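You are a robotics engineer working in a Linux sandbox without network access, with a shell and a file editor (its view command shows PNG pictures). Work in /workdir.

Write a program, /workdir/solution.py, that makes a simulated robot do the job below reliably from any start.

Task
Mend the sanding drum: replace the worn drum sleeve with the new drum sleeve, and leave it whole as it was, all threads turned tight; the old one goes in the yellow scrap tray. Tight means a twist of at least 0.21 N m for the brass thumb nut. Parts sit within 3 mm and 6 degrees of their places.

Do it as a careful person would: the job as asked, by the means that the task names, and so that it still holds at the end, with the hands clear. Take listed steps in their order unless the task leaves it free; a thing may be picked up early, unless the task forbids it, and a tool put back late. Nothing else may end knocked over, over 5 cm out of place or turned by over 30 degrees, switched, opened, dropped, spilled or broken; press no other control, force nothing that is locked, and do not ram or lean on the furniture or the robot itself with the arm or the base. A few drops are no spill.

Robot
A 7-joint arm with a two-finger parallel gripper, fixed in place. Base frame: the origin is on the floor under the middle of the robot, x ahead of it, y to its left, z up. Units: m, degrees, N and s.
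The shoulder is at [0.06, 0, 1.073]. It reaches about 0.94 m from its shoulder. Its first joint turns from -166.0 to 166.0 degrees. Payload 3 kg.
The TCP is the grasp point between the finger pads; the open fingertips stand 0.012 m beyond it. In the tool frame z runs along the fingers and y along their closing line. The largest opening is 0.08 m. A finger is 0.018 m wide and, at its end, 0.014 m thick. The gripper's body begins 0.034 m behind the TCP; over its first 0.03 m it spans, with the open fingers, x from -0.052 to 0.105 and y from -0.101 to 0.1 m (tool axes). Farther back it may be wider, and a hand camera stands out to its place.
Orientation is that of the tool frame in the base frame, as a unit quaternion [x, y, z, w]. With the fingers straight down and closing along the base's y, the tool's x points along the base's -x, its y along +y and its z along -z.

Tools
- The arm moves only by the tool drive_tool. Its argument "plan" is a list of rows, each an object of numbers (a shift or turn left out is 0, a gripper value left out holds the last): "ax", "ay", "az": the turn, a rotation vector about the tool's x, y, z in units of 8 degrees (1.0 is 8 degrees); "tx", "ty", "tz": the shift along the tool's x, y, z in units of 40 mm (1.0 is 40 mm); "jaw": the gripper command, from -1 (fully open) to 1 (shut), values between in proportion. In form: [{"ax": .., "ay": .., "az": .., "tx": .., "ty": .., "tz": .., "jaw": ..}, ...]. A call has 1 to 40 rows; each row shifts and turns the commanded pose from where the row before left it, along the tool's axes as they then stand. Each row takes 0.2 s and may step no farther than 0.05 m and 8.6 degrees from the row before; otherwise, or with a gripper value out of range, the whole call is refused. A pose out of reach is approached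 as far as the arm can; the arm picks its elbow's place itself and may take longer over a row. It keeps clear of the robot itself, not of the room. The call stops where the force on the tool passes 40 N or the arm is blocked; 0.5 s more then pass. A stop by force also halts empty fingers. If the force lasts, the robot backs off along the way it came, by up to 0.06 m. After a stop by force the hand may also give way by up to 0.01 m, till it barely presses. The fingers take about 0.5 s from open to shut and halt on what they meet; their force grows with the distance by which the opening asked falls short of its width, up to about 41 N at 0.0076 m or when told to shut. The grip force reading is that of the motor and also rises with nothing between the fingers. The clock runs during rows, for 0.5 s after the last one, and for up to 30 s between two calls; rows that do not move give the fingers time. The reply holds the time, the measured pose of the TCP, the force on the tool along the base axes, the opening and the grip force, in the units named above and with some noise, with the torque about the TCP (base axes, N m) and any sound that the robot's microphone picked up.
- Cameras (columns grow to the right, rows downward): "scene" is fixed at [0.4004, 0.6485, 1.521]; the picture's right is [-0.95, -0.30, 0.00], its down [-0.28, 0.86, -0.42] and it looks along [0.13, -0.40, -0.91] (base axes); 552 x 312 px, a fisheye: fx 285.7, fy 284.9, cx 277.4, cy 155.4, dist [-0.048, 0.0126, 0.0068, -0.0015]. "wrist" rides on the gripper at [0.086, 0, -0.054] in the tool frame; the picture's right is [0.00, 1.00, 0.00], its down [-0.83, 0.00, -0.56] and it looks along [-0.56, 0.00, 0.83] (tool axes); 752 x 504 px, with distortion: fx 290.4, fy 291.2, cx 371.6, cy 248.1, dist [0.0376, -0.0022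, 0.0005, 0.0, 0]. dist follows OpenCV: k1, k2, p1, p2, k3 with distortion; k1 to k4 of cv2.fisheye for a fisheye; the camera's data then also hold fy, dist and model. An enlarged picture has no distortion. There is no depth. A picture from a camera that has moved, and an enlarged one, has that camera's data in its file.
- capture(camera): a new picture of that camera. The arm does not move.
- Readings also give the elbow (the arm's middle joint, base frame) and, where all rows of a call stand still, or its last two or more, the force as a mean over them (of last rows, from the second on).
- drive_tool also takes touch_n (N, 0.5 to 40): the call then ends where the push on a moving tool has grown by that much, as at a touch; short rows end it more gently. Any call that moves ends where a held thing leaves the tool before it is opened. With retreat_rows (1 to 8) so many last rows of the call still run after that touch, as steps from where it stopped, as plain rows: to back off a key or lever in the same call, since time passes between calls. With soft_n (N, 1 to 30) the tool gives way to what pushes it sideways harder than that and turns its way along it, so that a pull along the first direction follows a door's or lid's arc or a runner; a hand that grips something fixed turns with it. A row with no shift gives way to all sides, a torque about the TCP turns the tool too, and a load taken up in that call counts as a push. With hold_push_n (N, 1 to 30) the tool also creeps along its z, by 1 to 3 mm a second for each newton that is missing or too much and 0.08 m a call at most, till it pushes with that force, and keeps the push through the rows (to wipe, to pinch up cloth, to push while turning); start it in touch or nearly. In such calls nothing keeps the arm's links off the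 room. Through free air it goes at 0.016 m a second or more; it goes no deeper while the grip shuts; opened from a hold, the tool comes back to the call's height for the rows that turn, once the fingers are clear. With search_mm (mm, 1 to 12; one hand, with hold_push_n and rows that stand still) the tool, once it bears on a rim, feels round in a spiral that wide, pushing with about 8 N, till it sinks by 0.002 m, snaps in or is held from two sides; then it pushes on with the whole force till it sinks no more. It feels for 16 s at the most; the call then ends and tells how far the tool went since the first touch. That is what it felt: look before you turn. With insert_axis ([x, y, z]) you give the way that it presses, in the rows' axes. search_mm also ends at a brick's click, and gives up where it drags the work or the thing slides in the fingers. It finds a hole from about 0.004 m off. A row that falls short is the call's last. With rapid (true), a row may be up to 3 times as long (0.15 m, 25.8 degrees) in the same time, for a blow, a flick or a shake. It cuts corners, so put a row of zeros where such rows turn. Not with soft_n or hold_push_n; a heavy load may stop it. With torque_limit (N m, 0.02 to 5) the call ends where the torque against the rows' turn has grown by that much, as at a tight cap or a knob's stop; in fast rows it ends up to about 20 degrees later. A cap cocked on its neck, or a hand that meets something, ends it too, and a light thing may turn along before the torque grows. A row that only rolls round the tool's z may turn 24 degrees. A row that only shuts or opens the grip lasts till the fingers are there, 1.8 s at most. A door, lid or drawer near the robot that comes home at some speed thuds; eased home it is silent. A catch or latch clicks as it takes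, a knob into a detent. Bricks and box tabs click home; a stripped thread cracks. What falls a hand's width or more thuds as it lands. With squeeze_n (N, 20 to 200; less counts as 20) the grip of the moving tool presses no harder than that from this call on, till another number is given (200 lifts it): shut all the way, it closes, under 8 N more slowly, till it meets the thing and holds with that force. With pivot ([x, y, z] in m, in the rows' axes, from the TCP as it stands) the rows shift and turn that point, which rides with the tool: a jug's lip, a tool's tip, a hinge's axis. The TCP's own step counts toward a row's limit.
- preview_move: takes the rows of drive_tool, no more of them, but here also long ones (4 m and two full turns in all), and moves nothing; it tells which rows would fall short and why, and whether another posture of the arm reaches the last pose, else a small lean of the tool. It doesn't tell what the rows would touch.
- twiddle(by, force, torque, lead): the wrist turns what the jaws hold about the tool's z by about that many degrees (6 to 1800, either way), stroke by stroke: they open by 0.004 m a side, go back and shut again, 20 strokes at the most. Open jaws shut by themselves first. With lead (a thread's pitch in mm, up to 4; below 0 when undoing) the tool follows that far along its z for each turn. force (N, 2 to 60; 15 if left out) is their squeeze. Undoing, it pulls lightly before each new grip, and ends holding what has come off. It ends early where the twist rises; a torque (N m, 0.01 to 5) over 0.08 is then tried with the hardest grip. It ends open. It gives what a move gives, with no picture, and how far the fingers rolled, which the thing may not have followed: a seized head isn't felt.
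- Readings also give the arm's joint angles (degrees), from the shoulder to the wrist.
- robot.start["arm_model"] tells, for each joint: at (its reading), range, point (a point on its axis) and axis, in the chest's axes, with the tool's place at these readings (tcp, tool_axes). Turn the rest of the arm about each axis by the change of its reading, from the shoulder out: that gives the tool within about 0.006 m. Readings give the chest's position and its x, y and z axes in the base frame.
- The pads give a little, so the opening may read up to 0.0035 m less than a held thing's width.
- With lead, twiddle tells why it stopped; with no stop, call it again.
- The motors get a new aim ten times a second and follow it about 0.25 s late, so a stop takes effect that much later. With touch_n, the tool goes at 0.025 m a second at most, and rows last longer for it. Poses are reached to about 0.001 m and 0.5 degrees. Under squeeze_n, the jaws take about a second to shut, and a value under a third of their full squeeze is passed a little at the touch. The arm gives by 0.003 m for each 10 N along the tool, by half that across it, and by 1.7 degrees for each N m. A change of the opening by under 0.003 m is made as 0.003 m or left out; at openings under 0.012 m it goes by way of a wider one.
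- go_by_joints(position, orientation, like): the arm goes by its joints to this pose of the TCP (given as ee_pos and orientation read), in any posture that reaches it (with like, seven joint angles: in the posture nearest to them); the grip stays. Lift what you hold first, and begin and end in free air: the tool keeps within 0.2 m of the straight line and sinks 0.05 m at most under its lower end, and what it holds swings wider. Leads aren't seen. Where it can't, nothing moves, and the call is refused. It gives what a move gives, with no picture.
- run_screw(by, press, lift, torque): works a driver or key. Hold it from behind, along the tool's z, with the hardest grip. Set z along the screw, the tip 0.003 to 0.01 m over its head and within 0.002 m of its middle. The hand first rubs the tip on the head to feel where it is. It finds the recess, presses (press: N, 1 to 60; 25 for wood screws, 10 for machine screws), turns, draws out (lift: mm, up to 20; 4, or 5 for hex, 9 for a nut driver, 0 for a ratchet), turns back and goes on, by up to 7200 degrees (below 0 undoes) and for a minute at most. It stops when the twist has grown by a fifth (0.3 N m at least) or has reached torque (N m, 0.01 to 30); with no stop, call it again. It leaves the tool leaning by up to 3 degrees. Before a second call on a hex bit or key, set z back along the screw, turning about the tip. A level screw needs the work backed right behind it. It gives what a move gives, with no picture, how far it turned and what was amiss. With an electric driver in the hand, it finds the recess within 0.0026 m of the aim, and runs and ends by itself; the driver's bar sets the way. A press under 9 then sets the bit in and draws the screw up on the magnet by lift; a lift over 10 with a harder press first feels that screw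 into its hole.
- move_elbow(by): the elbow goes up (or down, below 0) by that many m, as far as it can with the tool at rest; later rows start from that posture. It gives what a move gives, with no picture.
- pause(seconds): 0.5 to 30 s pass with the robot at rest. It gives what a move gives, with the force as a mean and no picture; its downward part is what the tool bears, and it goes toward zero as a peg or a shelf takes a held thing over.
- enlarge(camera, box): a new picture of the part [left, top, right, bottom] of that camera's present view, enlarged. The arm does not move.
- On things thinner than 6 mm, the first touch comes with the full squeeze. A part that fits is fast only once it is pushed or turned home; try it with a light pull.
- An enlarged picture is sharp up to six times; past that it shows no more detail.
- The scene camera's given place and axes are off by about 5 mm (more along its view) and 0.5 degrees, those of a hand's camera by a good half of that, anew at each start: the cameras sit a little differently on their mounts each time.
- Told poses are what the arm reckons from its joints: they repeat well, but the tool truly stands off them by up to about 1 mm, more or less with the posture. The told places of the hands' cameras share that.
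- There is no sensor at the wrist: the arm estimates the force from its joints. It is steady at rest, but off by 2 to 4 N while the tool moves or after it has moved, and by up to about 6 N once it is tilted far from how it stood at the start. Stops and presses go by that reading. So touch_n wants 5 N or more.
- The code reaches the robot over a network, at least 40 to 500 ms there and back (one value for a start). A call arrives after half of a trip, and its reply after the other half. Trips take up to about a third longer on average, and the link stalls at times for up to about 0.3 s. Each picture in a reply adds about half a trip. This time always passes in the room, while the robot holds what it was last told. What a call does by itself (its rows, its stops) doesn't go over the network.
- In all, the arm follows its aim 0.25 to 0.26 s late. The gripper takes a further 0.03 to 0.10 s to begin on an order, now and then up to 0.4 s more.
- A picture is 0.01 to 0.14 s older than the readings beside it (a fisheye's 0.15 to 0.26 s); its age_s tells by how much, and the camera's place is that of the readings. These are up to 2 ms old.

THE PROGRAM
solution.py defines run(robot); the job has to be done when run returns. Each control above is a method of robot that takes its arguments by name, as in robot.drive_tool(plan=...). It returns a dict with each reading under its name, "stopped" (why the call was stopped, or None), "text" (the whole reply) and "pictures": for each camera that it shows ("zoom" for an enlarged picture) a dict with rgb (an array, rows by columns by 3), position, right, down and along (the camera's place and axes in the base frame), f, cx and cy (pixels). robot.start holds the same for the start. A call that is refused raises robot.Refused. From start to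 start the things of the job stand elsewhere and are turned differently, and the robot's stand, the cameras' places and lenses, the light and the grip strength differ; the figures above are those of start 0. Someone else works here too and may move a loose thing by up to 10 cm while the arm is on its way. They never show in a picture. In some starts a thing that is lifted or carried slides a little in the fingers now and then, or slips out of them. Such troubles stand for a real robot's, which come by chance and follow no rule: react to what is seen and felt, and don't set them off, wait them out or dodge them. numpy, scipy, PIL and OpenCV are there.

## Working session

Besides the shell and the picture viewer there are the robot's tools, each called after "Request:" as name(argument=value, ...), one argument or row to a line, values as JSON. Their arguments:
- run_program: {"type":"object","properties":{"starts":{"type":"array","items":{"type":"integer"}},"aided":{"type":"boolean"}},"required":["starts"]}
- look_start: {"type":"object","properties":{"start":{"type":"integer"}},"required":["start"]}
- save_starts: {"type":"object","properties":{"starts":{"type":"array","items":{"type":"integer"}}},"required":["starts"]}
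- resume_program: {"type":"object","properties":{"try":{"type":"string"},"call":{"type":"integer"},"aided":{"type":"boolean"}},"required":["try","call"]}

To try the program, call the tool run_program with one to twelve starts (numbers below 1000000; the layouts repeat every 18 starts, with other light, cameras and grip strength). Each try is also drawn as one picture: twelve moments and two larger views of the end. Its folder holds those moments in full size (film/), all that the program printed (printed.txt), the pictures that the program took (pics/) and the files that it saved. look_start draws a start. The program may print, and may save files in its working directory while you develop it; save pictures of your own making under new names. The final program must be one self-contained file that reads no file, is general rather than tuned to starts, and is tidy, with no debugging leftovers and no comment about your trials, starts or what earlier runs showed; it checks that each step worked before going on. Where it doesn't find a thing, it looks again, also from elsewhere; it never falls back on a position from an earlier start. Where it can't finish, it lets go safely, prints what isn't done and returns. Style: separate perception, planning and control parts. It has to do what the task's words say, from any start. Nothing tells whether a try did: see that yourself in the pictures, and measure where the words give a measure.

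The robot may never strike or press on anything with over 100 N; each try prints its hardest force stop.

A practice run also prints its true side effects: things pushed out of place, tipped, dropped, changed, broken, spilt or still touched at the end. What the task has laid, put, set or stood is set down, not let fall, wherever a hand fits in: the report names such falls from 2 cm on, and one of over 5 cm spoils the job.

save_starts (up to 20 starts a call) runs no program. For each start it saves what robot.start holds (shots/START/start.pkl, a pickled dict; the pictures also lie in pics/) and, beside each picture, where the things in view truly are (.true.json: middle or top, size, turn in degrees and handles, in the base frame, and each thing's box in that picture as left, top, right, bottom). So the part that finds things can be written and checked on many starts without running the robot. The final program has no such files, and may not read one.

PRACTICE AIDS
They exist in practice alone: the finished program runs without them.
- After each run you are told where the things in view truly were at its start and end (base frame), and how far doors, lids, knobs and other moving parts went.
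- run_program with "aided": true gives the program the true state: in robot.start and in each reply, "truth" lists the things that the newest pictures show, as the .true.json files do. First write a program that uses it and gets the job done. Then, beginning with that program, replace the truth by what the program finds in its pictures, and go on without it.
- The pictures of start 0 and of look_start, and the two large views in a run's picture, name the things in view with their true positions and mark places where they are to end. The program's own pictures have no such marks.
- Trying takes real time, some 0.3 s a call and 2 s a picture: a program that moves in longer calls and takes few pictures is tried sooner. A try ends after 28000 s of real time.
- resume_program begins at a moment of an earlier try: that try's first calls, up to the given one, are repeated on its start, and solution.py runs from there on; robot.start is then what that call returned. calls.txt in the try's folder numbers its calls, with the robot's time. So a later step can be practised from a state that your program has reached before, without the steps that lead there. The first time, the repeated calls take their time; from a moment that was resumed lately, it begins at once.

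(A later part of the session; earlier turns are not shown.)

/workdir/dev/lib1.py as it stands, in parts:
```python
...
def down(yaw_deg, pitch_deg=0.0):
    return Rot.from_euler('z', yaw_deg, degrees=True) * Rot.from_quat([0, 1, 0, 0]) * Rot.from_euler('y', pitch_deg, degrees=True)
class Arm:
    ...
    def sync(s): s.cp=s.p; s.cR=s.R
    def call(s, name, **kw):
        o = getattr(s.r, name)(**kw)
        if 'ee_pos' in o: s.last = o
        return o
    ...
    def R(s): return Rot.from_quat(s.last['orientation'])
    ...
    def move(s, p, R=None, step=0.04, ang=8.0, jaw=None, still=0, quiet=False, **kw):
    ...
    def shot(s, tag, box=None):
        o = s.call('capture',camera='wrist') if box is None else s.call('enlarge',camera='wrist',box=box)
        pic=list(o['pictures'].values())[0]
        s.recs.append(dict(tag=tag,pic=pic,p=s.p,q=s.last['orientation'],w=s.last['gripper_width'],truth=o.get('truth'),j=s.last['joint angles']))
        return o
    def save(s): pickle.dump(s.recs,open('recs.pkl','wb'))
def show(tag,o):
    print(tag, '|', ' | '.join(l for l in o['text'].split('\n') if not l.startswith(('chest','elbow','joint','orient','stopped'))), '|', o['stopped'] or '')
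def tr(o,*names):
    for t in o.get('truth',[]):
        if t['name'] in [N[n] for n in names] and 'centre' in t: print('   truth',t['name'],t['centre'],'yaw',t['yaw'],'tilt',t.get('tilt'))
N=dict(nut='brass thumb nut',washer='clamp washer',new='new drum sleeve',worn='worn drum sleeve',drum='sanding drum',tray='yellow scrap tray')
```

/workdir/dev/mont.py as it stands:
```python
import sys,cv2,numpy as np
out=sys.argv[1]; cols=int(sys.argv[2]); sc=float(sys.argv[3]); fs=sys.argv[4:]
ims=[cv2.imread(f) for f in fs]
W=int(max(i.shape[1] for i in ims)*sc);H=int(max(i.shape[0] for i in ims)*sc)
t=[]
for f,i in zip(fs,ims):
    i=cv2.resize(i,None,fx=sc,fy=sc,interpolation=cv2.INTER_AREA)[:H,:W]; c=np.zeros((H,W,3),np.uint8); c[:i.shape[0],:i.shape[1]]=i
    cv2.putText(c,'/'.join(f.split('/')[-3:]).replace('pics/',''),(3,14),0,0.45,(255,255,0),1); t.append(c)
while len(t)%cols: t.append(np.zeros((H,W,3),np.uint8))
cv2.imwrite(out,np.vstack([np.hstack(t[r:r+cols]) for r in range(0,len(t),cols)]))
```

View /workdir/work/m.png

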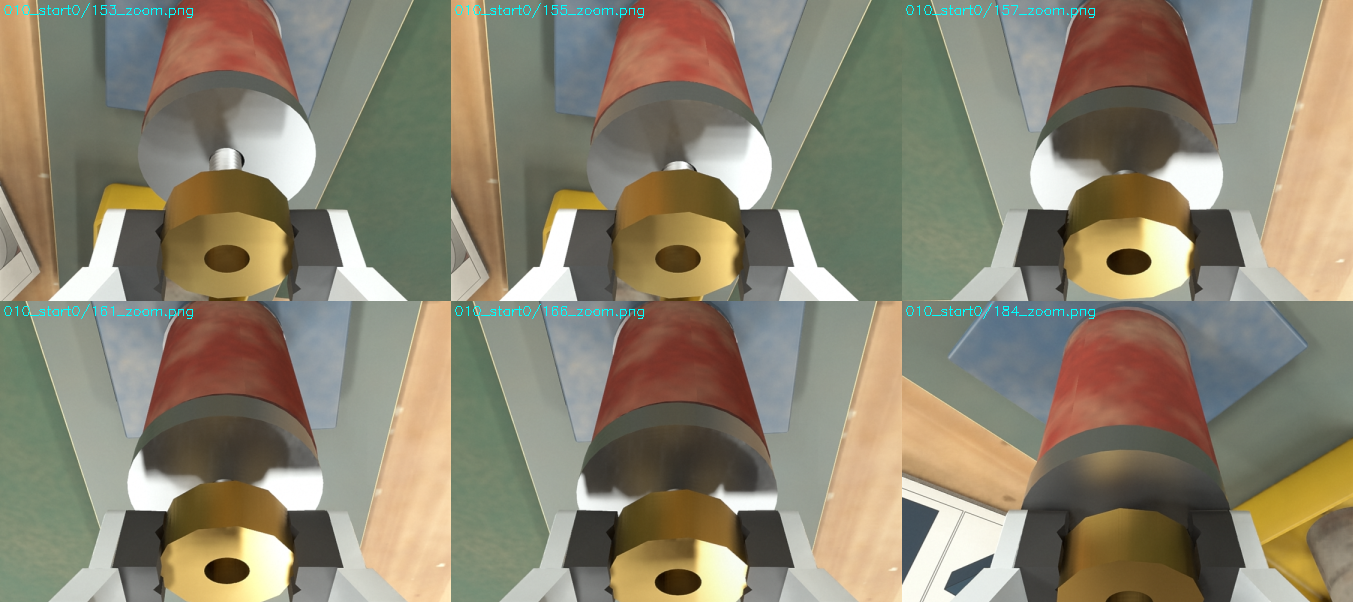

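```bash
cd /workdir; cat > dev/e8.py <<'EOF'
def T(o,n): return [t for t in o['truth'] if t['name']==N[n] and 'centre' in t][0]
def run(robot):
    a = Arm(robot); a.call('pause',seconds=0.5); a.sync()
    o=a.call('drive_tool',plan=[dict(jaw=-0.1)])
    o=a.shot('n',[250,180,500,400]); n=T(o,'nut'); print(n)
    c=[0.5334,0.5622]
    y0=n['yaw']+15
    y0+=30*round((190-y0)/30)
    a.move(c+[n['centre'][2]+0.0065],down(y0-90),quiet=True)
    a.move(c+[n['centre'][2]+0.0065],down(y0))
    for k in range(9):
        o=a.call('drive_tool',plan=[dict(jaw=1)],squeeze_n=25)
        slow = n['centre'][2]<0.8815
        if not slow:
            o=a.call('drive_tool',plan=[dict(az=22.5/8)]*8,torque_limit=0.3); show('turn',o)
        else:
            for j in range(6):
                o=a.call('drive_tool',plan=[dict(az=3/8)]*10,torque_limit=0.25); print('slow',o['ft_torque'],np.round(a.R.as_euler('zyx',degrees=True),1),o['stopped'])
                if o['stopped']: break
        st=o['stopped']
        o=a.shot('n',[250,180,500,400]); n=T(o,'nut'); tr(o,'nut','drum')
        if st: break
        a.cR=a.cR*Rot.from_euler('z',180,degrees=True)
        o=a.call('drive_tool',plan=[dict(jaw=-0.1)]+[dict(az=-22.5/8)]*8+[dict(tz=0.00075/0.04)]); print(a.p,o['joint angles'])
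    o=a.call('drive_tool',plan=[dict(jaw=1)],squeeze_n=200)
    for j in range(16):
        o=a.call('drive_tool',plan=[dict(az=1/8)]*2+[{},{}]); t=o['ft_torque']; y=a.R.as_euler('zyx',degrees=True)[0]
        o2=a.shot('n',[250,180,500,400]); print('step',t,round(y,1),o['gripper_width'],o['grip_force'],T(o2,'nut')['yaw'],T(o2,'drum')['yaw'],T(o2,'washer')['yaw'],o['stopped'],[l for l in o['text'].split('\n') if 'sound' in l or 'crack' in l])
        if abs(t[2])>1.5: break
    a.save()
EOF
cat dev/lib1.py dev/e8.py > solution.py
```

```text
(no output)
```

Request:
resume_program(
  try="010_start0",
  call=157,
  aided=true,
)

```text
start 0: the program ran to its end; ended at 748 s after 119 calls; force stops 0; side effects: none; picture: runs/011_start0/film.png
truly, at the start (base frame, m): new drum sleeve middle [0.643, 0.395, 0.794], turned 166.0 degrees; clamp washer middle [0.534, 0.562, 0.867], turned -45.0 degrees; brass thumb nut middle [0.534, 0.562, 0.88], turned -45.0 degrees; worn drum sleeve middle [0.534, 0.562, 0.825], turned -45.0 degrees; yellow scrap tray top [0.382, 0.714, 0.761], turned -45.0 degrees
truly, at the end (base frame, m): new drum sleeve middle [0.533, 0.563, 0.825], turned 168.0 degrees; clamp washer middle [0.533, 0.562, 0.867], turned -39.0 degrees; brass thumb nut middle [0.375, 0.467, 0.748], turned 153.0 degrees; worn drum sleeve middle [0.381, 0.714, 0.798], turned -43.0 degrees; yellow scrap tray top [0.382, 0.714, 0.761], turned -45.0 degrees; sanding drum middle [0.533, 0.562, 0.821], turned -44.0 degrees; sanding drum kit board middle [0.534, 0.562, 0.748], turned -45.0 degrees; yellow scrap tray middle [0.382, 0.714, 0.774], turned -45.0 degrees; sanding drum leaflet middle [0.644, 0.814, 0.873], turned -34.0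 degrees
166.4  -0.3 179.7] None
slow [0.16, 0.07, -0.06] [-163.2   -0.4  179.8] None
slow [0.39, -0.14, -0.09] [-133.5   -0.2  179.7] None
slow [0.29, -0.03, -0.04] [-103.4   -0.2  179.9] None
slow [0.21, 0.0, -0.05] [-73.3  -0.4 179.7] None
   truth brass thumb nut [0.372, 0.475, 0.748] yaw 173.0 tilt 0
   truth sanding drum [0.533, 0.562, 0.821] yaw -44.0 tilt 0
[0.3946 0.4878 0.7688] [119.7, 79.9, -72.0, 109.7, 85.7, 69.9, -61.1]
slow [0.16, -0.11, -0.19] [136.6  -0.1 179.6] None
slow [0.11, -0.16, -0.05] [166.4  -0.2 179.7] None
slow [0.09, -0.11, -0.05] [-163.4   -0.2  179.9] None
slow [0.27, -0.2, 0.01] [-133.2   -0.2  179.8] None
slow [0.26, 0.0, -0.01] [-103.4   -0.1  179.8] None
slow [0.25, -0.05, -0.05] [-73.3  -0.2 179.5] None
   truth brass thumb nut [0.372, 0.475, 0.748] yaw 173.0 tilt 0
   truth sanding drum [0.533, 0.562, 0.821] yaw -44.0 tilt 0
[0.3945 0.4875 0.7685] [119.6, 79.8, -71.9, 109.7, 85.7, 69.8, -61.2]
slow [0.02, -0.12, 0.06] [136.6  -0.2 179.7] None
slow [0.15, -0.13, -0.15] [166.6  -0.3 179.7] None
slow [0.0, -0.25, -0.07] [-163.7   -0.3  179.7] None
slow [0.1, -0.12, -0.11] [-133.3   -0.3  179.9] None
slow [0.15, -0.1, 0.11] [-103.6   -0.2  179.7] None
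slow [0.32, -0.21, 0.0] [-73.5  -0.3 179.9] None
   truth brass thumb nut [0.371, 0.475, 0.748] yaw 171.0 tilt 0
   truth sanding drum [0.533, 0.562, 0.821] yaw -44.0 tilt 0
[0.3944 0.4873 0.7671] [119.6, 80.1, -72.0, 109.7, 86.2, 70.1, -61.4]
step [0.32, -0.13, -0.03] 108.7 0.0 31.9 153.0 -44.0 -39.0 None []
step [0.38, -0.1, -0.07] 110.5 0.0 31.0 153.0 -44.0 -39.0 None []
step [0.34, -0.16, -0.12] 112.4 0.0 31.9 153.0 -44.0 -39.0 None []
step [0.31, -0.25, -0.12] 114.6 0.0 31.1 153.0 -44.0 -39.0 None []
step [0.21, -0.2, -0.11] 116.5 0.0 31.7 153.0 -44.0 -39.0 None []
step [0.1, -0.27, -0.18] 118.3 0.0 31.6 153.0 -44.0 -39.0 None []
step [-0.02, -0.16, -0.04] 120.7 0.0 31.4 153.0 -44.0 -39.0 None []
step [0.01, -0.17, -0.07] 122.4 0.0 32.0 153.0 -44.0 -39.0 None []
step [0.09, -0.13, -0.03] 124.5 0.0 31.5 153.0 -44.0 -39.0 None []
step [0.18, -0.07, 0.0] 126.4 0.0 31.6 153.0 -44.0 -39.0 None []
step [0.16, -0.19, -0.02] 128.7 0.0 31.6 153.0 -44.0 -39.0 None []
step [0.24, -0.15, -0.1] 130.5 0.0 31.5 153.0 -44.0 -39.0 None []
step [0.27, -0.16, 0.04] 132.4 0.0 31.9 153.0 -44.0 -39.0 None []
step [0.2, -0.11, 0.04] 134.4 0.0 32.1 153.0 -44.0 -39.0 None []
step [0.33, 0.04, -0.06] 136.7 0.0 31.9 153.0 -44.0 -39.0 None []
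step [0.24, 0.11, -0.08] 138.5 0.0 31.8 153.0 -44.0 -39.0 None []
```

```bash
cd /workdir; d=$(ls -d runs/* | tail -1); echo $d; head -c 4000 $d/printed.txt; tail -1 $d/calls.txt
```

```text
runs/011_start0
{'name': 'brass thumb nut', 'centre': [0.372, 0.475, 0.748], 'size': [0.033, 0.033, 0.016], 'yaw': 173.0, 'tilt': 0, 'foot_top_z': [0.74, 0.756]}
mv [0.5334 0.5622 0.7545] e [-138.8  -74.9   20.7] [   0.5   -0.3 -155.6] F [-1.6, -0.5, -0.6] T -0.08 w 0.0434 j7 28.6 t 502.7 
slow [0.12, -0.16, -0.08] [-133.6   -0.3  179.9] None
slow [0.09, -0.12, -0.14] [-103.3   -0.4  179.7] None
slow [0.23, -0.12, -0.13] [-73.4  -0.3 179.4] None
slow [0.23, -0.1, -0.12] [-73.5  -0.3 179.4] None
slow [0.22, -0.11, -0.11] [-73.5  -0.3 179.4] None
slow [0.21, -0.12, -0.13] [-73.6  -0.3 179.4] None
   truth brass thumb nut [0.372, 0.475, 0.748] yaw 173.0 tilt 0
   truth sanding drum [0.533, 0.562, 0.821] yaw -44.0 tilt 0
[0.3952 0.4874 0.7737] [119.6, 79.2, -72.3, 110.0, 85.5, 70.1, -61.3]
slow [0.05, -0.24, -0.1] [136.4  -0.3 179.9] None
slow [0.32, -0.34, -0.04] [166.8  -0.2 179.7] None
slow [0.19, -0.35, -0.05] [-163.4   -0.2  179.9] None
slow [0.03, 0.07, 0.0] [-133.2   -0.2  179.9] None
slow [0.18, -0.02, 0.06] [-103.4   -0.2  179.7] None
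slow [0.04, -0.16, 0.02] [-73.6  -0.3 179.6] None
   truth brass thumb nut [0.372, 0.475, 0.748] yaw 173.0 tilt 0
   truth sanding drum [0.533, 0.562, 0.821] yaw -44.0 tilt 0
[0.3946 0.4873 0.7729] [119.7, 79.4, -72.3, 110.0, 85.4, 70.1, -61.4]
slow [0.37, -0.28, -0.01] [136.6  -0.3 179.9] None
slow [0.22, -0.4, -0.06] [166.4  -0.2 179.5] None
slow [0.09, 0.08, -0.02] [-163.4   -0.4  179.8] None
slow [0.22, -0.04, -0.04] [-133.5   -0.3  179.9] None
slow [0.09, 0.07, -0.07] [-103.1   -0.3  179.6] None
slow [0.23, 0.03, -0.11] [-73.6  -0.4 179.8] None
   truth brass thumb nut [0.372, 0.475, 0.748] yaw 173.0 tilt 0
   truth sanding drum [0.533, 0.562, 0.821] yaw -44.0 tilt 0
[0.3944 0.4873 0.7724] [119.8, 79.6, -72.3, 109.9, 85.5, 70.2, -61.3]
slow [0.07, -0.07, -0.09] [136.3  -0.3 179.8] None
slow [0.18, -0.14, 0.02] [166.4  -0.3 180. ] None
slow [0.0, 0.02, -0.13] [-163.2   -0.3  179.8] None
slow [0.35, -0.14, -0.13] [-133.3   -0.2  179.8] None
slow [0.11, -0.1, -0.06] [-103.5   -0.2  179.7] None
slow [0.3, -0.06, -0.04] [-73.2  -0.3 179.9] None
   truth brass thumb nut [0.372, 0.475, 0.748] yaw 173.0 tilt 0
   truth sanding drum [0.533, 0.562, 0.821] yaw -44.0 tilt 0
[0.3945 0.4873 0.7722] [119.6, 79.6, -72.3, 109.8, 85.5, 70.3, -61.4]
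slow [0.18, -0.05, 0.05] [136.7  -0.4 179.8] None
slow [0.32, -0.28, -0.04] [166.8  -0.3 179.6] None
slow [0.14, -0.3, -0.09] [-163.4   -0.4  179.7] None
slow [0.01, -0.2, -0.07] [-133.3   -0.3  179.9] None
slow [0.05, -0.28, -0.15] [-103.5   -0.4  179.9] None
slow [0.1, -0.16, -0.05] [-73.5  -0.4 179.8] None
   truth brass thumb nut [0.372, 0.475, 0.748] yaw 173.0 tilt 0
   truth sanding drum [0.533, 0.562, 0.821] yaw -44.0 tilt 0
[0.3951 0.487  0.771 ] [119.7, 79.7, -72.2, 109.9, 85.7, 70.0, -61.4]
slow [0.07, -0.23, -0.03] [136.4  -0.2 179.8] None
slow [0.07, -0.19, -0.05] [166.8  -0.2 179.9] None
slow [0.13, 0.01, -0.12] [-163.2   -0.1  179.8] None
slow [0.19, -0.04, -0.01] [-133.3   -0.1  179.8] None
slow [0.06, -0.14, 0.04] [-103.3   -0.3  179.8] None
slow [0.1, -0.17, -0.07] [-73.3  -0.3 179.8] None
   truth brass thumb nut [0.372, 0.475, 0.748] yaw 173.0 tilt 0
   truth sanding drum [0.533, 0.562, 0.821] yaw -44.0 tilt 0
[0.3944 0.4873 0.7695] [119.6, 79.8, -72.1, 109.7, 85.7, 70.1, -61.1]
slow [0.09, -0.16, -0.07] [136.8  -0.3 179.8] None
slow [0.3, -0.11, -0.07] [166.4  -0.3 179.7] None
slow [0.16, 0.07, -0.06] [-163.2   -0.4  179.8] None
slow [0.39, -0.14, -0.09] [-133.5   -0.2  179.7] None
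slow [0.29, -0.03, -0.04] [-103.4   -0.2  179.9] None
slow [0.21, 0.0, -0.05] [-73.3  -0.4 179.7] None
   truth brass thumb nut [0.372, 0.475, 0.748] yaw 173.0 tilt 0
   truth sanding drum [0.533, 0.562, 0.821] yaw -44.0 tilt 0
[0.3946 0.4878 0.7688] [119.7, 79.9, -72.0, 109.7, 85.7, 69.9, -61.1]
slow [0.16, -0.11, -0.19] [136.6  -0.1 179.6] None
slow [0.11, -0.16, -0.05] [166.4  -0.2 179.7] None
slow [0.09, -0.11, -0.05] [-163.4   -0.2  179.9] None
slow [0.27, -0.2, 0.01] [-133276 747.2 s enlarge
```

```bash
cd /workdir; cat > dev/e9.py <<'EOF'
def T(o,n): return [t for t in o['truth'] if t['name']==N[n] and 'centre' in t][0]
def run(robot):
    a = Arm(robot)
    n=T(robot.start,'nut'); c=n['centre'][:2]; Y=n['yaw']+90
    u=np.array([np.cos(np.radians(Y)),np.sin(np.radians(Y))])
    a.move(list(c-0.1*u)+[1.05],down(Y),quiet=True)
    a.shot('survey')
    a.move(c+[0.98],down(Y),quiet=True,jaw=1)
    a.shot('cal',[270,100,480,400])
    a.move(c+[0.93],down(Y),quiet=True)
    a.shot('shut',[300,300,450,420])
    for dy in (0,90,0,-90):
        a.move(c+[0.93],down(Y+dy),quiet=True,jaw=-0.2)
        a.shot('cal',[250,180,500,400])
    a.move(c+[0.91],down(Y+15),quiet=True)
    a.shot('cal',[250,200,500,400])
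    a.move(c+[0.887],down(Y+15),step=0.005)
    o=a.call('drive_tool',plan=[dict(jaw=1)],squeeze_n=200); show('grip',o)
    def step(d,n=1):
        o=a.call('drive_tool',plan=[dict(az=d/8)]*n+[{},{}]); t=o['ft_torque']; y=a.R.as_euler('zyx',degrees=True)[0]
        o2=a.shot('n',[250,230,500,400]); print('step',t[2],round(y,1),o['gripper_width'],o['grip_force'],'nut',T(o2,'nut')['yaw'],'base',T(o2,'drum')['yaw'],'washer',T(o2,'washer')['yaw'],o['stopped'] or '',[l for l in o['text'].split('\n') if 'sound' in l or 'crack' in l])
        return t[2]
    for j in range(6): step(-2)
    for j in range(4): step(-6)
    for j in range(3): step(6)
    for j in range(22):
        if abs(step(3))>1.6: break
    o=a.call('drive_tool',plan=[dict(jaw=-0.2)]); show('open',o)
    a.save()
EOF
cat dev/lib1.py dev/e9.py > solution.py
```

```text
(no output)
```

Request:
run_program(
  starts=[1],
  aided=true,
)

```text
start 1: the program ran to its end; ended at 71 s after 89 calls; force stops 0; side effects: none; picture: runs/012_start1/film.png
truly, at the start (base frame, m): new drum sleeve middle [0.617, 0.44, 0.794], turned -17.0 degrees; clamp washer middle [0.428, 0.597, 0.867], turned -45.0 degrees; brass thumb nut middle [0.428, 0.597, 0.88], turned -45.0 degrees; worn drum sleeve middle [0.428, 0.597, 0.825], turned -45.0 degrees; yellow scrap tray top [0.276, 0.749, 0.761], turned -45.0 degrees; sanding drum middle [0.428, 0.597, 0.821], turned -45.0 degrees; sanding drum kit board middle [0.428, 0.597, 0.748], turned -45.0 degrees; yellow scrap tray middle [0.276, 0.749, 0.774], turned -45.0 degrees
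truly, at the end (base frame, m): new drum sleeve middle [0.617, 0.44, 0.794], turned -17.0 degrees; clamp washer middle [0.428, 0.598, 0.867], turned -47.0 degrees; brass thumb nut middle [0.428, 0.598, 0.88], turned -62.0 degrees; worn drum sleeve middle [0.427, 0.598, 0.825], turned -46.0 degrees; yellow scrap tray top [0.276, 0.75, 0.761], turned -45.0 degrees; sanding drum middle [0.428, 0.598, 0.821], turned -47.0 degrees; sanding drum kit board middle [0.428, 0.597, 0.748], turned -45.0 degrees; yellow scrap tray middle [0.276, 0.75, 0.774], turned -45.0 degrees; sanding drum leaflet middle [0.571, 0.835, 0.873], turned -59.0 degrees
17.7 0.0308 38.4 nut -47.0 base -45.0 washer -45.0  []
step 0.21 115.8 0.0302 37.8 nut -47.0 base -45.0 washer -45.0  []
step -0.08 113.9 0.0302 37.9 nut -46.0 base -45.0 washer -45.0  []
step -0.14 112.0 0.0302 38.0 nut -44.0 base -45.0 washer -45.0  []
step -0.09 110.0 0.0302 37.6 nut -42.0 base -45.0 washer -45.0  []
step -0.02 108.1 0.0302 38.2 nut -40.0 base -45.0 washer -45.0  []
step -0.03 102.1 0.0302 37.8 nut -34.0 base -45.0 washer -45.0  []
step -0.04 95.8 0.0302 38.2 nut -28.0 base -45.0 washer -45.0  []
step -0.04 89.9 0.0302 37.6 nut -22.0 base -45.0 washer -45.0  []
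step -0.05 84.0 0.0302 37.7 nut -16.0 base -45.0 washer -45.0  []
step 0.02 89.7 0.0302 37.8 nut -22.0 base -45.0 washer -45.0  []
step -0.06 95.7 0.0302 38.2 nut -28.0 base -45.0 washer -45.0  []
step 0.11 101.9 0.0302 37.9 nut -34.0 base -45.0 washer -45.0  []
step 0.02 104.8 0.0302 37.8 nut -37.0 base -45.0 washer -45.0  []
step -0.02 107.8 0.0302 37.9 nut -40.0 base -45.0 washer -45.0  []
step 0.09 110.8 0.0302 38.2 nut -43.0 base -45.0 washer -45.0  []
step 0.1 113.8 0.0302 38.1 nut -46.0 base -45.0 washer -45.0  []
step 0.24 116.5 0.0302 37.7 nut -48.0 base -45.0 washer -45.0  []
step 0.08 119.5 0.0302 38.1 nut -51.0 base -45.0 washer -45.0  []
step 0.22 122.3 0.0302 38.5 nut -54.0 base -45.0 washer -45.0  []
step 0.31 125.1 0.0302 38.1 nut -57.0 base -45.0 washer -45.0  []
step 0.36 127.9 0.0302 37.6 nut -60.0 base -45.0 washer -45.0  []
step 0.47 130.7 0.0304 37.8 nut -61.0 base -46.0 washer -47.0  []
step 0.68 133.9 0.031 37.6 nut -62.0 base -47.0 washer -47.0  []
step 0.34 136.8 0.0313 37.8 nut -62.0 base -47.0 washer -47.0  []
step 0.39 140.1 0.0319 37.9 nut -62.0 base -47.0 washer -47.0  []
step 0.35 143.4 0.032 37.7 nut -62.0 base -47.0 washer -47.0  []
step 0.21 146.2 0.0322 37.9 nut -62.0 base -47.0 washer -47.0  []
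step 0.29 149.4 0.0326 38.4 nut -62.0 base -47.0 washer -47.0  []
step -0.02 152.6 0.0326 38.4 nut -62.0 base -47.0 washer -47.0  []
step 0.15 155.8 0.0326 38.3 nut -62.0 base -47.0 washer -47.0  []
step 0.03 158.7 0.0322 37.6 nut -62.0 base -47.0 washer -47.0  []
step -0.2 162.1 0.032 38.2 nut -62.0 base -47.0 washer -47.0  []
step -0.3 164.8 0.0319 37.9 nut -62.0 base -47.0 washer -47.0  []
step -0.24 168.0 0.0313 38.6 nut -62.0 base -47.0 washer -47.0  []
open | clock: 71.2 | ee_pos: [0.4273, 0.5974, 0.8873] | wrist_force: [0.4, -0.4, 0.8] | mean force: [0.33, -0.42, 0.87] | ft_torque: [-0.07, 0.1, -0.07] | gripper_width: 0.0482 | grip_force: 0.1 |
```

```bash
cd /workdir; d=$(ls -d runs/* | tail -1); echo $d; head -c 1000 $d/printed.txt; tail -1 $d/calls.txt
```

```text
runs/012_start1
mv [0.428 0.597 0.887] e [-1.2  0.6  0.3] [ 0.2 -0.1 -0. ] F [1.0, -0.4, 0.9] T 0.02 w 0.0475 j7 -3.1 t 20.9 
grip | clock: 21.9 | ee_pos: [0.4278, 0.597, 0.8873] | wrist_force: [1.7, -1.1, 0.6] | mean force: [1.57, -0.86, 0.62] | ft_torque: [-0.05, 0.09, 0.13] | gripper_width: 0.0313 | grip_force: 38.0 | 
step 0.19 117.7 0.0308 38.4 nut -47.0 base -45.0 washer -45.0  []
step 0.21 115.8 0.0302 37.8 nut -47.0 base -45.0 washer -45.0  []
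step -0.08 113.9 0.0302 37.9 nut -46.0 base -45.0 washer -45.0  []
step -0.14 112.0 0.0302 38.0 nut -44.0 base -45.0 washer -45.0  []
step -0.09 110.0 0.0302 37.6 nut -42.0 base -45.0 washer -45.0  []
step -0.02 108.1 0.0302 38.2 nut -40.0 base -45.0 washer -45.0  []
step -0.03 102.1 0.0302 37.8 nut -34.0 base -45.0 washer -45.0  []
step -0.04 95.8 0.0302 38.2 nut -28.0 base -45.0 washer -45.0  []
step -0.04 89.9 0.0302 37.6 nut -22.0 base -45.0 washer -45.0  []
step -0.05 84.0 0.0302 37.7 nut -16.0 base -45.0 washer -45.0  []
step 0.02 89.7 0.0302 37.8 89 71.2 s drive_tool
```

```bash
cd /workdir; cat > dev/e10.py <<'EOF'
def T(o,n): return [t for t in o['truth'] if t['name']==N[n] and 'centre' in t][0]
def run(robot):
    a = Arm(robot)
    n=T(robot.start,'nut'); c=n['centre'][:2]; Y=n['yaw']+90; s=T(robot.start,'new')['centre'][:2]
    u=np.array([np.cos(np.radians(Y)),np.sin(np.radians(Y))])
    a.move(list(c-0.12*u)+[1.03],down(Y),quiet=True)
    a.shot('survey')
    a.move(c+[0.98],down(Y),quiet=True)
    a.shot('cal',[250,100,500,400])
    for dy in (80,0,-80):
        a.move(c+[0.915],down(Y+dy),quiet=True,jaw=-0.3)
        a.shot('cal',[250,180,500,410])
    a.move(c+[0.915],down(Y),quiet=True,jaw=1)
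    a.shot('shut',[300,300,450,420])
    o=a.move(c+[0.89],step=0.001,touch_n=5)
    a.move(c+[0.96],quiet=True,jaw=-1)
    a.move(s+[0.96],quiet=True)
    a.shot('new',[220,60,530,400])
    a.save()
EOF
cat dev/lib1.py dev/e10.py > solution.py
```

```text
(no output)
```

Request:
run_program(
  starts=[2,7,8,9,10,12,13,5],
  aided=true,
)

```text
start 2: the program ran to its end; ended at 23 s after 16 calls; force stops 0; side effects: none; picture: runs/013_start2/film.png
truly, at the start (base frame, m): new drum sleeve middle [0.606, 0.52, 0.794], turned -104.0 degrees; clamp washer middle [0.392, 0.633, 0.867], turned -45.0 degrees; brass thumb nut middle [0.392, 0.633, 0.88], turned -45.0 degrees; worn drum sleeve middle [0.392, 0.633, 0.825], turned -45.0 degrees; yellow scrap tray top [0.24, 0.785, 0.761], turned -45.0 degrees
truly, at the end (base frame, m): new drum sleeve middle [0.606, 0.52, 0.794], turned -104.0 degrees; clamp washer middle [0.392, 0.633, 0.867], turned -45.0 degrees; brass thumb nut middle [0.392, 0.633, 0.88], turned -45.0 degrees; worn drum sleeve middle [0.392, 0.633, 0.825], turned -45.0 degrees; yellow scrap tray top [0.24, 0.785, 0.761], turned -45.0 degrees; sanding drum middle [0.392, 0.633, 0.821], turned -45.0 degrees; sanding drum kit board middle [0.392, 0.633, 0.748], turned -45.0 degrees; sanding drum leaflet middle [0.52, 0.855, 0.873], turned -44.0 degrees
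mv [0.392 0.633 0.89 ] e [ 0.4  0.  10.2] [0.  0.  0.1] F [0.8, -0.3, 2.0] T 0.17 w 0.0 j7 20.7 t 19.7 stopped in row 18: the force on the tool changed by as much as was asked; the commanded pose now lies on the row's line, as far along as the tool got

start 7: the program ran to its end; ended at 26 s after 16 calls; force stops 0; side effects: none; picture: runs/013_start7/film.png
truly, at the start (base frame, m): new drum sleeve middle [0.587, 0.46, 0.794], turned 82.0 degrees; clamp washer middle [0.499, 0.598, 0.867], turned -45.0 degrees; brass thumb nut middle [0.499, 0.598, 0.88], turned -45.0 degrees; worn drum sleeve middle [0.499, 0.598, 0.825], turned -45.0 degrees; yellow scrap tray top [0.346, 0.75, 0.761], turned -45.0 degrees; sanding drum middle [0.499, 0.598, 0.821], turned -45.0 degrees
truly, at the end (base frame, m): new drum sleeve middle [0.587, 0.46, 0.794], turned 82.0 degrees; clamp washer middle [0.499, 0.598, 0.867], turned -45.0 degrees; brass thumb nut middle [0.499, 0.598, 0.88], turned -45.0 degrees; worn drum sleeve middle [0.499, 0.598, 0.825], turned -45.0 degrees; yellow scrap tray top [0.346, 0.75, 0.761], turned -45.0 degrees; sanding drum middle [0.499, 0.598, 0.821], turned -45.0 degrees; sanding drum kit board middle [0.499, 0.598, 0.748], turned -45.0 degrees; sanding drum leaflet middle [0.594, 0.863, 0.873], turned -33.0 degrees; yellow scrap tray middle [0.346, 0.75, 0.774], turned -45.0 degrees
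mv [0.499 0.598 0.89 ] e [ 0.   0.6 10.2] [-0.1  0.1  0.1] F [-0.3, 0.9, 1.1] T 0.07 w 0.0 j7 10.1 t 23.2 stopped in row 19: the force on the tool changed by as much as was asked; the commanded pose now lies on the row's line, as far along as the tool got

start 8: the program ran to its end; ended at 22 s after 16 calls; force stops 0; side effects: none; picture: runs/013_start8/film.png
truly, at the start (base frame, m): new drum sleeve middle [0.586, -0.033, 0.794], turned -88.0 degrees; clamp washer middle [0.625, 0.07, 0.867], turned -90.0 degrees; brass thumb nut middle [0.625, 0.07, 0.88], turned -90.0 degrees; worn drum sleeve middle [0.625, 0.07, 0.825], turned -90.0 degrees; yellow scrap tray top [0.625, 0.285, 0.761], turned -90.0 degrees; yellow scrap tray middle [0.625, 0.285, 0.774], turned -90.0 degrees; sanding drum middle [0.625, 0.07, 0.821], turned -90.0 degrees; sanding drum kit board middle [0.625, 0.07, 0.748], turned -90.0 degrees
truly, at the end (base frame, m): new drum sleeve middle [0.586, -0.033, 0.794], turned -88.0 degrees; clamp washer middle [0.625, 0.07, 0.867], turned -90.0 degrees; brass thumb nut middle [0.625, 0.07, 0.88], turned -90.0 degrees; worn drum sleeve middle [0.625, 0.07, 0.825], turned -90.0 degrees; yellow scrap tray top [0.625, 0.285, 0.761], turned -90.0 degrees; sanding drum middle [0.625, 0.07, 0.821], turned -90.0 degrees; sanding drum kit board middle [0.625, 0.07, 0.748], turned -90.0 degrees; sanding drum leaflet middle [0.892, 0.067, 0.873], turned -84.0 degrees; yellow scrap tray middle [0.625, 0.285, 0.774], turned -90.0 degrees
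mv [0.625 0.07  0.89 ] e [ 0.4 -0.3 10.4] [ 0.  -0.2  0.2] F [-0.1, -0.3, 0.1] T 0.24 w 0.0 j7 2.1 t 19.4 stopped in row 18: the force on the tool changed by as much as was asked; the commanded pose now lies on the row's line, as far along as the tool got

start 9: the program ran to its end; ended at 25 s after 16 calls; force stops 0; side effects: none; picture: runs/013_start9/film.png
truly, at the start (base frame, m): new drum sleeve middle [0.614, 0.437, 0.794], turned 149.0 degrees; clamp washer middle [0.499, 0.597, 0.867], turned -45.0 degrees; brass thumb nut middle [0.499, 0.597, 0.88], turned -45.0 degrees; worn drum sleeve middle [0.499, 0.597, 0.825], turned -45.0 degrees; yellow scrap tray top [0.347, 0.749, 0.761], turned -45.0 degrees; sanding drum middle [0.499, 0.597, 0.821], turned -45.0 degrees
truly, at the end (base frame, m): new drum sleeve middle [0.614, 0.437, 0.794], turned 149.0 degrees; clamp washer middle [0.499, 0.597, 0.867], turned -45.0 degrees; brass thumb nut middle [0.499, 0.597, 0.88], turned -45.0 degrees; worn drum sleeve middle [0.499, 0.597, 0.825], turned -45.0 degrees; yellow scrap tray top [0.347, 0.749, 0.761], turned -45.0 degrees; sanding drum middle [0.499, 0.597, 0.821], turned -45.0 degrees; sanding drum kit board middle [0.499, 0.597, 0.748], turned -45.0 degrees; sanding drum leaflet middle [0.622, 0.85, 0.873], turned -55.0 degrees
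mv [0.499 0.597 0.89 ] e [-0.1  0.2  9.8] [ 0.3 -0.  -0.2] F [-1.6, -1.2, 0.2] T 0.24 w 0.0 j7 12.1 t 21.1 stopped in row 19: the force on the tool changed by as much as was asked; the commanded pose now lies on the row's line, as far along as the tool got

start 10: the program ran to its end; ended at 22 s after 16 calls; force stops 0; side effects: none; picture: runs/013_start10/film.png
truly, at the start (base frame, m): new drum sleeve middle [0.492, 0.469, 0.794], turned -68.0 degrees; clamp washer middle [0.393, 0.562, 0.867], turned -45.0 degrees; brass thumb nut middle [0.393, 0.562, 0.88], turned -45.0 degrees; worn drum sleeve middle [0.393, 0.562, 0.825], turned -45.0 degrees; yellow scrap tray top [0.241, 0.714, 0.761], turned -45.0 degrees; sanding drum middle [0.393, 0.562, 0.821], turned -45.0 degrees; sanding drum kit board middle [0.393, 0.562, 0.748], turned -45.0 degrees; yellow scrap tray middle [0.241, 0.714, 0.774], turned -45.0 degrees
truly, at the end (base frame, m): new drum sleeve middle [0.492, 0.469, 0.794], turned -68.0 degrees; clamp washer middle [0.393, 0.562, 0.867], turned -45.0 degrees; brass thumb nut middle [0.393, 0.562, 0.88], turned -45.0 degrees; worn drum sleeve middle [0.393, 0.562, 0.825], turned -45.0 degrees; yellow scrap tray top [0.241, 0.714, 0.761], turned -45.0 degrees; sanding drum middle [0.393, 0.562, 0.821], turned -45.0 degrees; sanding drum kit board middle [0.393, 0.562, 0.748], turned -45.0 degrees; sanding drum leaflet middle [0.586, 0.732, 0.873], turned -47.0 degrees; yellow scrap tray middle [0.241, 0.714, 0.774], turned -45.0 degrees
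mv [0.393 0.562 0.89 ] e [ 0.4  0.3 10.4] [ 0.1  0.  -0. ] F [0.9, -0.3, 0.2] T 0.08 w 0.0 j7 13.0 t 19.3 stopped in row 19: the force on the tool changed by as much as was asked; the commanded pose now lies on the row's line, as far along as the tool got

start 12: the program ran to its end; ended at 24 s after 16 calls; force stops 0; side effects: none; picture: runs/013_start12/film.png
truly, at the start (base frame, m): new drum sleeve middle [0.556, 0.564, 0.794], turned 18.0 degrees; clamp washer middle [0.428, 0.668, 0.867], turned -45.0 degrees; brass thumb nut middle [0.428, 0.668, 0.88], turned -45.0 degrees; worn drum sleeve middle [0.428, 0.668, 0.825], turned -45.0 degrees; yellow scrap tray top [0.276, 0.82, 0.761], turned -45.0 degrees
truly, at the end (base frame, m): new drum sleeve middle [0.556, 0.564, 0.794], turned 18.0 degrees; clamp washer middle [0.428, 0.668, 0.867], turned -45.0 degrees; brass thumb nut middle [0.428, 0.668, 0.88], turned -45.0 degrees; worn drum sleeve middle [0.428, 0.668, 0.825], turned -45.0 degrees; yellow scrap tray top [0.276, 0.82, 0.761], turned -45.0 degrees; sanding drum middle [0.428, 0.668, 0.821], turned -45.0 degrees; sanding drum kit board middle [0.428, 0.668, 0.748], turned -45.0 degrees; sanding drum leaflet middle [0.588, 0.888, 0.873], turned -33.0 degrees; yellow scrap tray middle [0.276, 0.82, 0.774], turned -45.0 degrees
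mv [0.428 0.668 0.89 ] e [-0.1  0.3 10.2] [-0.1 -0.1 -0. ] F [0.2, 0.2, 1.0] T 0.08 w 0.0 j7 21.2 t 20.8 stopped in row 18: the force on the tool changed by as much as was asked; the commanded pose now lies on the row's line, as far along as the tool got

start 13: the program ran to its end; ended at 33 s after 16 calls; force stops 0; side effects: none; picture: runs/013_start13/film.png
truly, at the start (base frame, m): new drum sleeve middle [0.656, -0.033, 0.794], turned -175.0 degrees; clamp washer middle [0.675, 0.07, 0.867], turned -90.0 degrees; brass thumb nut middle [0.675, 0.07, 0.88], turned -90.0 degrees; worn drum sleeve middle [0.675, 0.07, 0.825], turned -90.0 degrees; yellow scrap tray top [0.675, 0.285, 0.761], turned -90.0 degrees
truly, at the end (base frame, m): new drum sleeve middle [0.656, -0.033, 0.794], turned -175.0 degrees; clamp washer middle [0.675, 0.07, 0.867], turned -90.0 degrees; brass thumb nut middle [0.675, 0.07, 0.88], turned -90.0 degrees; worn drum sleeve middle [0.675, 0.07, 0.825], turned -90.0 degrees; yellow scrap tray top [0.675, 0.285, 0.761], turned -90.0 degrees; sanding drum middle [0.675, 0.07, 0.821], turned -90.0 degrees; sanding drum kit board middle [0.675, 0.07, 0.748], turned -90.0 degrees; sanding drum leaflet middle [0.918, 0.167, 0.873], turned -82.0 degrees; yellow scrap tray middle [0.675, 0.285, 0.774], turned -90.0 degrees
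mv [0.675 0.07  0.89 ] e [-0.8  0.4 10.4] [0.1 0.1 0. ] F [-0.6, -0.2, 3.1] T -0.06 w 0.0 j7 5.8 t 27.9 stopped in row 18: the force on the tool changed by as much as was asked; the commanded pose now lies on the row's line, as far along as the tool got

start 5: the program ran to its end; ended at 24 s after 16 calls; force stops 0; side effects: none; picture: runs/013_start5/film.png
truly, at the start (base frame, m): new drum sleeve middle [0.561, 0.446, 0.794], turned -9.0 degrees; clamp washer middle [0.357, 0.598, 0.867], turned -45.0 degrees; brass thumb nut middle [0.357, 0.598, 0.88], turned -45.0 degrees; worn drum sleeve middle [0.357, 0.598, 0.825], turned -45.0 degrees; yellow scrap tray top [0.205, 0.75, 0.761], turned -45.0 degrees
truly, at the end (base frame, m): new drum sleeve middle [0.561, 0.446, 0.794], turned -9.0 degrees; clamp washer middle [0.357, 0.598, 0.867], turned -45.0 degrees; brass thumb nut middle [0.357, 0.598, 0.88], turned -45.0 degrees; worn drum sleeve middle [0.357, 0.598, 0.825], turned -45.0 degrees; yellow scrap tray top [0.205, 0.75, 0.761], turned -45.0 degrees; sanding drum middle [0.357, 0.598, 0.821], turned -45.0 degrees; sanding drum kit board middle [0.357, 0.598, 0.748], turned -45.0 degrees; sanding drum leaflet middle [0.488, 0.856, 0.873], turned -50.0 degrees
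mv [0.357 0.598 0.89 ] e [-0.1  0.5 10.1] [-0.   0.1 -0.1] F [-1.7, -1.6, -0.1] T 0.2 w 0.0 j7 27.6 t 20.5 stopped in row 19: the force on the tool changed by as much as was asked; the commanded pose now lies on the row's line, as far along as the tool got
```

```bash
cd /workdir; ls runs | tail -8
```

```text
013_start10
013_start12
013_start13
013_start2
013_start5
013_start7
013_start8
013_start9
```

```bash
cd /workdir; cat > dev/vis.py <<'EOF'
import numpy as np, cv2
from dataclasses import dataclass, replace
from scipy.spatial.transform import Rotation as Rot
from scipy.optimize import least_squares
from scipy.ndimage import map_coordinates, gaussian_filter1d

MM = 0.001
UP = np.array([0.0, 0.0, 1.0])

@dataclass(frozen=True)
class Prism:
    radius: float
    low: float
    high: float
    bore: float = 0.0
    sides: int = 0
    phase: float = 0.0
    foot: bool = True

@dataclass(frozen=True)
class Pose:
    p: np.ndarray
    R: Rot
    def apply(self, pts): return self.R.apply(pts) + self.p
    def local(self, pts): return self.R.inv().apply(pts - self.p)
    def nudged(self, d):
        return Pose(self.p + d[:3], Rot.from_rotvec(d[3:]) * self.R)

def upright(p, yaw=0.0): return Pose(np.array(p, float), Rot.from_euler('z', yaw, degrees=True))

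class View:
    def __init__(self, pic, tool=None, opening=0.08, mount=np.zeros(6)):
        self.pic = pic; self.tool = tool; self.opening = opening
        self.rgb = pic['rgb']
        self.lab = cv2.cvtColor(cv2.GaussianBlur(self.rgb.astype(np.float32) / 255, (0, 0), 0.8), cv2.COLOR_RGB2Lab)
        self.f = np.array([pic['f'], pic.get('fy', pic['f'])]); self.c = np.array([pic['cx'], pic['cy']])
        self.dist = np.array(pic.get('dist', np.zeros(5)), float)
        self.told = Pose(np.array(pic['position'], float), Rot.from_matrix(np.column_stack([pic['right'], pic['down'], pic['along']])))
        self.set_mount(mount)
    def camera(self, mount):
        return Pose(self.told.apply(mount[:3]), self.told.R * Rot.from_rotvec(mount[3:]))
    def set_mount(self, mount): self.cam = self.camera(mount)
    def project(self, pts, cam=None):
        q = (cam or self.cam).local(pts)
        xy = q[..., :2] / np.maximum(q[..., 2:], 1e-3)
        r2 = np.minimum((xy ** 2).sum(-1, keepdims=True), 4.0)
        return xy * (1 + r2 * (self.dist[0] + r2 * self.dist[1])) * self.f + self.c
    def inside(self, px, m=3):
        h, w = self.rgb.shape[:2]
        return (px[..., 0] > m) & (px[..., 0] < w - 1 - m) & (px[..., 1] > m) & (px[..., 1] < h - 1 - m)

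def ring(radius, z, sides, phase, count):
    if not sides:
        a = np.linspace(0, 2 * np.pi, count, endpoint=False)
        out = np.column_stack([np.cos(a), np.sin(a), 0 * a])
        return out * radius + z * UP, np.cross(UP, out), out
    per = max(2, count // sides)
    a = np.repeat(np.radians(phase) + 2 * np.pi * np.arange(sides) / sides, per)
    out = np.column_stack([np.cos(a), np.sin(a), 0 * a]); tan = np.cross(UP, out)
    s = np.tile((np.arange(per) + 0.5) / per * 2 - 1, sides)[:, None] * 0.9
    return out * radius + tan * s * radius * np.tan(np.pi / sides) + z * UP, tan, out

def hidden(prism, pts, eye):
    t = np.linspace(0, 1, 12)
    d = eye - pts
    dz = np.where(np.abs(d[:, 2]) < 1e-6, 1e-6, d[:, 2])
    t0, t1 = np.sort([(prism.low + 3e-4 - pts[:, 2]) / dz, (prism.high - 3e-4 - pts[:, 2]) / dz], axis=0)
    t0, t1 = np.maximum(t0, 0), np.minimum(t1, 1)
    near = np.clip(-(pts[:, :2] * d[:, :2]).sum(1) / np.maximum((d[:, :2] ** 2).sum(1), 1e-12), t0, t1)
    return (t0 < t1) & (np.linalg.norm(pts[:, :2] + near[:, None] * d[:, :2], axis=1) < prism.radius + 3e-4)

def outline(shape, pose, view):
    eye = pose.local(view.cam.p)
    P, T, K = [], [], []
    for i, s in enumerate(shape):
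        count = int(np.clip(s.radius / 0.00035, 20, 80))
        parts = [ring(s.radius, s.high, s.sides, s.phase, count)[:2]]
        kinds = ['top']
        if s.bore: parts.append(ring(s.bore, s.high, 0, 0, int(np.clip(s.bore / 0.00035, 20, 80)))[:2]); kinds.append('bore')
        if s.foot:
            p, t, out = ring(s.radius, s.low, s.sides, s.phase, count)
            front = ((eye - p) * out).sum(1) > 0.1 * np.linalg.norm(eye - p, axis=1)
            parts.append((p[front], t[front])); kinds.append('foot')
        far = np.hypot(*eye[:2])
        if not s.sides and far > 1.1 * s.radius:
            z = np.linspace(s.low, s.high, int((s.high - s.low) / 0.004) + 3)[1:-1]
            for sign in (-1, 1):
                a = np.arctan2(eye[1], eye[0]) + sign * np.arccos(s.radius / far)
                parts.append((np.column_stack([0 * z + s.radius * np.cos(a), 0 * z + s.radius * np.sin(a), z]), np.tile(UP, (len(z), 1)))); kinds.append('side')
        for (p, t), kind in zip(parts, kinds):
            seen = np.ones(len(p), bool)
            for j, other in enumerate(shape):
                if j != i: seen &= ~hidden(other, p, eye)
            P.append(p[seen]); T.append(t[seen]); K += [(i, kind)] * int(seen.sum())
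    P, T = np.vstack(P), np.vstack(T)
    keep = view.inside(view.project(pose.apply(P))) & ~behind_fingers(view, pose.apply(P))
    return P[keep], T[keep], [k for k, b in zip(K, keep) if b]

def behind_fingers(view, pts):
    if view.tool is None: return np.zeros(len(pts), bool)
    eye, p = view.tool.local(view.cam.p), view.tool.local(pts)
    hit = np.zeros(len(pts), bool)
    for x in (0.010, 0.0, -0.010):
        t = (x - eye[0]) / (p[:, 0] - eye[0])
        q = eye + t[:, None] * (p - eye)
        y = np.abs(q[:, 1]) - view.opening / 2
        hit |= (t > 0) & (t < 1) & (q[:, 2] < 0.0135) & (y > -0.001) & (y < 0.016 + np.maximum(0, -q[:, 2]) * 1.2)
    return hit

def normals(view, pts, tan):
    px = view.project(pts)
    t = view.project(pts + 1e-4 * tan) - px
    t /= np.maximum(np.linalg.norm(t, axis=1, keepdims=True), 1e-9)
    return px, np.column_stack([t[:, 1], -t[:, 0]]), t

def find_edges(view, pts, tan, reach):
    px, n, t = normals(view, pts, tan)
    s = np.arange(-reach - 3, reach + 3.01, 0.5)
    grid = px[:, None, None] + s[None, :, None, None] * n[:, None, None] + np.arange(-2, 3)[None, None, :, None] * t[:, None, None]
    g = grid.reshape(len(px), -1, 2).astype(np.float32)
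    prof = cv2.remap(view.lab, g[..., 0], g[..., 1], cv2.INTER_LINEAR, borderMode=cv2.BORDER_REPLICATE).reshape(len(px), len(s), 5, 3).mean(2)
    mag = np.linalg.norm(gaussian_filter1d(prof, 1.2, axis=1, order=1), axis=2) * 2
    peak = (mag[:, 1:-1] >= mag[:, :-2]) & (mag[:, 1:-1] > mag[:, 2:]) & (np.abs(s[1:-1]) <= reach)
    merit = np.where(peak, np.sqrt(mag[:, 1:-1]) * np.exp(-0.5 * (s[1:-1] / (0.7 * reach)) ** 2), 0)
    k = merit.argmax(1) + 1; i = np.arange(len(px))
    a, b, c = mag[i, k - 1], mag[i, k], mag[i, k + 1]
    off = s[k] + 0.25 * (a - c) / np.minimum(a - 2 * b + c, -1e-9)
    strength = np.where(merit.max(1) > 0, b, 0)
    off = np.where(strength > 0, off, 0)
    return px + off[:, None] * n, n, strength, off
EOF
cat > dev/cal1.py <<'EOF'
import sys,pickle,glob; sys.path.insert(0,'dev')
from vis import *
np.set_printoptions(suppress=True, precision=2, linewidth=200)
NUT=Prism(0.01594,0.0,0.016,bore=0.005,sides=12,phase=15)
SH=(NUT,Prism(0.027,-0.009,0.0),Prism(0.027,-0.084,-0.010))
def draw(v,shape,pose,fn):
    im=v.rgb[...,::-1].copy(); P,T,K=outline(shape,pose,v)
    for x,y in v.project(pose.apply(P)): cv2.circle(im,(int(x*16),int(y*16)),16,(0,255,0),-1,cv2.LINE_AA,4)
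    cv2.imwrite(fn,im)
if __name__=='__main__':
  for d in ['runs/013_start7','runs/013_start9']:
    recs=[r for r in pickle.load(open(d+'/recs.pkl','rb')) if r['tag']=='cal']
    n=[t for t in recs[0]['truth'] if t['name']=='brass thumb nut'][0]
    pose=upright(n['centre'][:2]+[0.872],n['yaw'])
    for i,r in enumerate(recs):
        v=View(r['pic'],Pose(r['p'],Rot.from_quat(r['q'])),r['w'])
        draw(v,SH,pose,f'work/c{d[-1]}{i}.png')
EOF
python3 dev/cal1.py; python3 dev/mont.py work/m.png 4 0.55 work/c7?.png work/c9?.png
```

```text
(no output)
```

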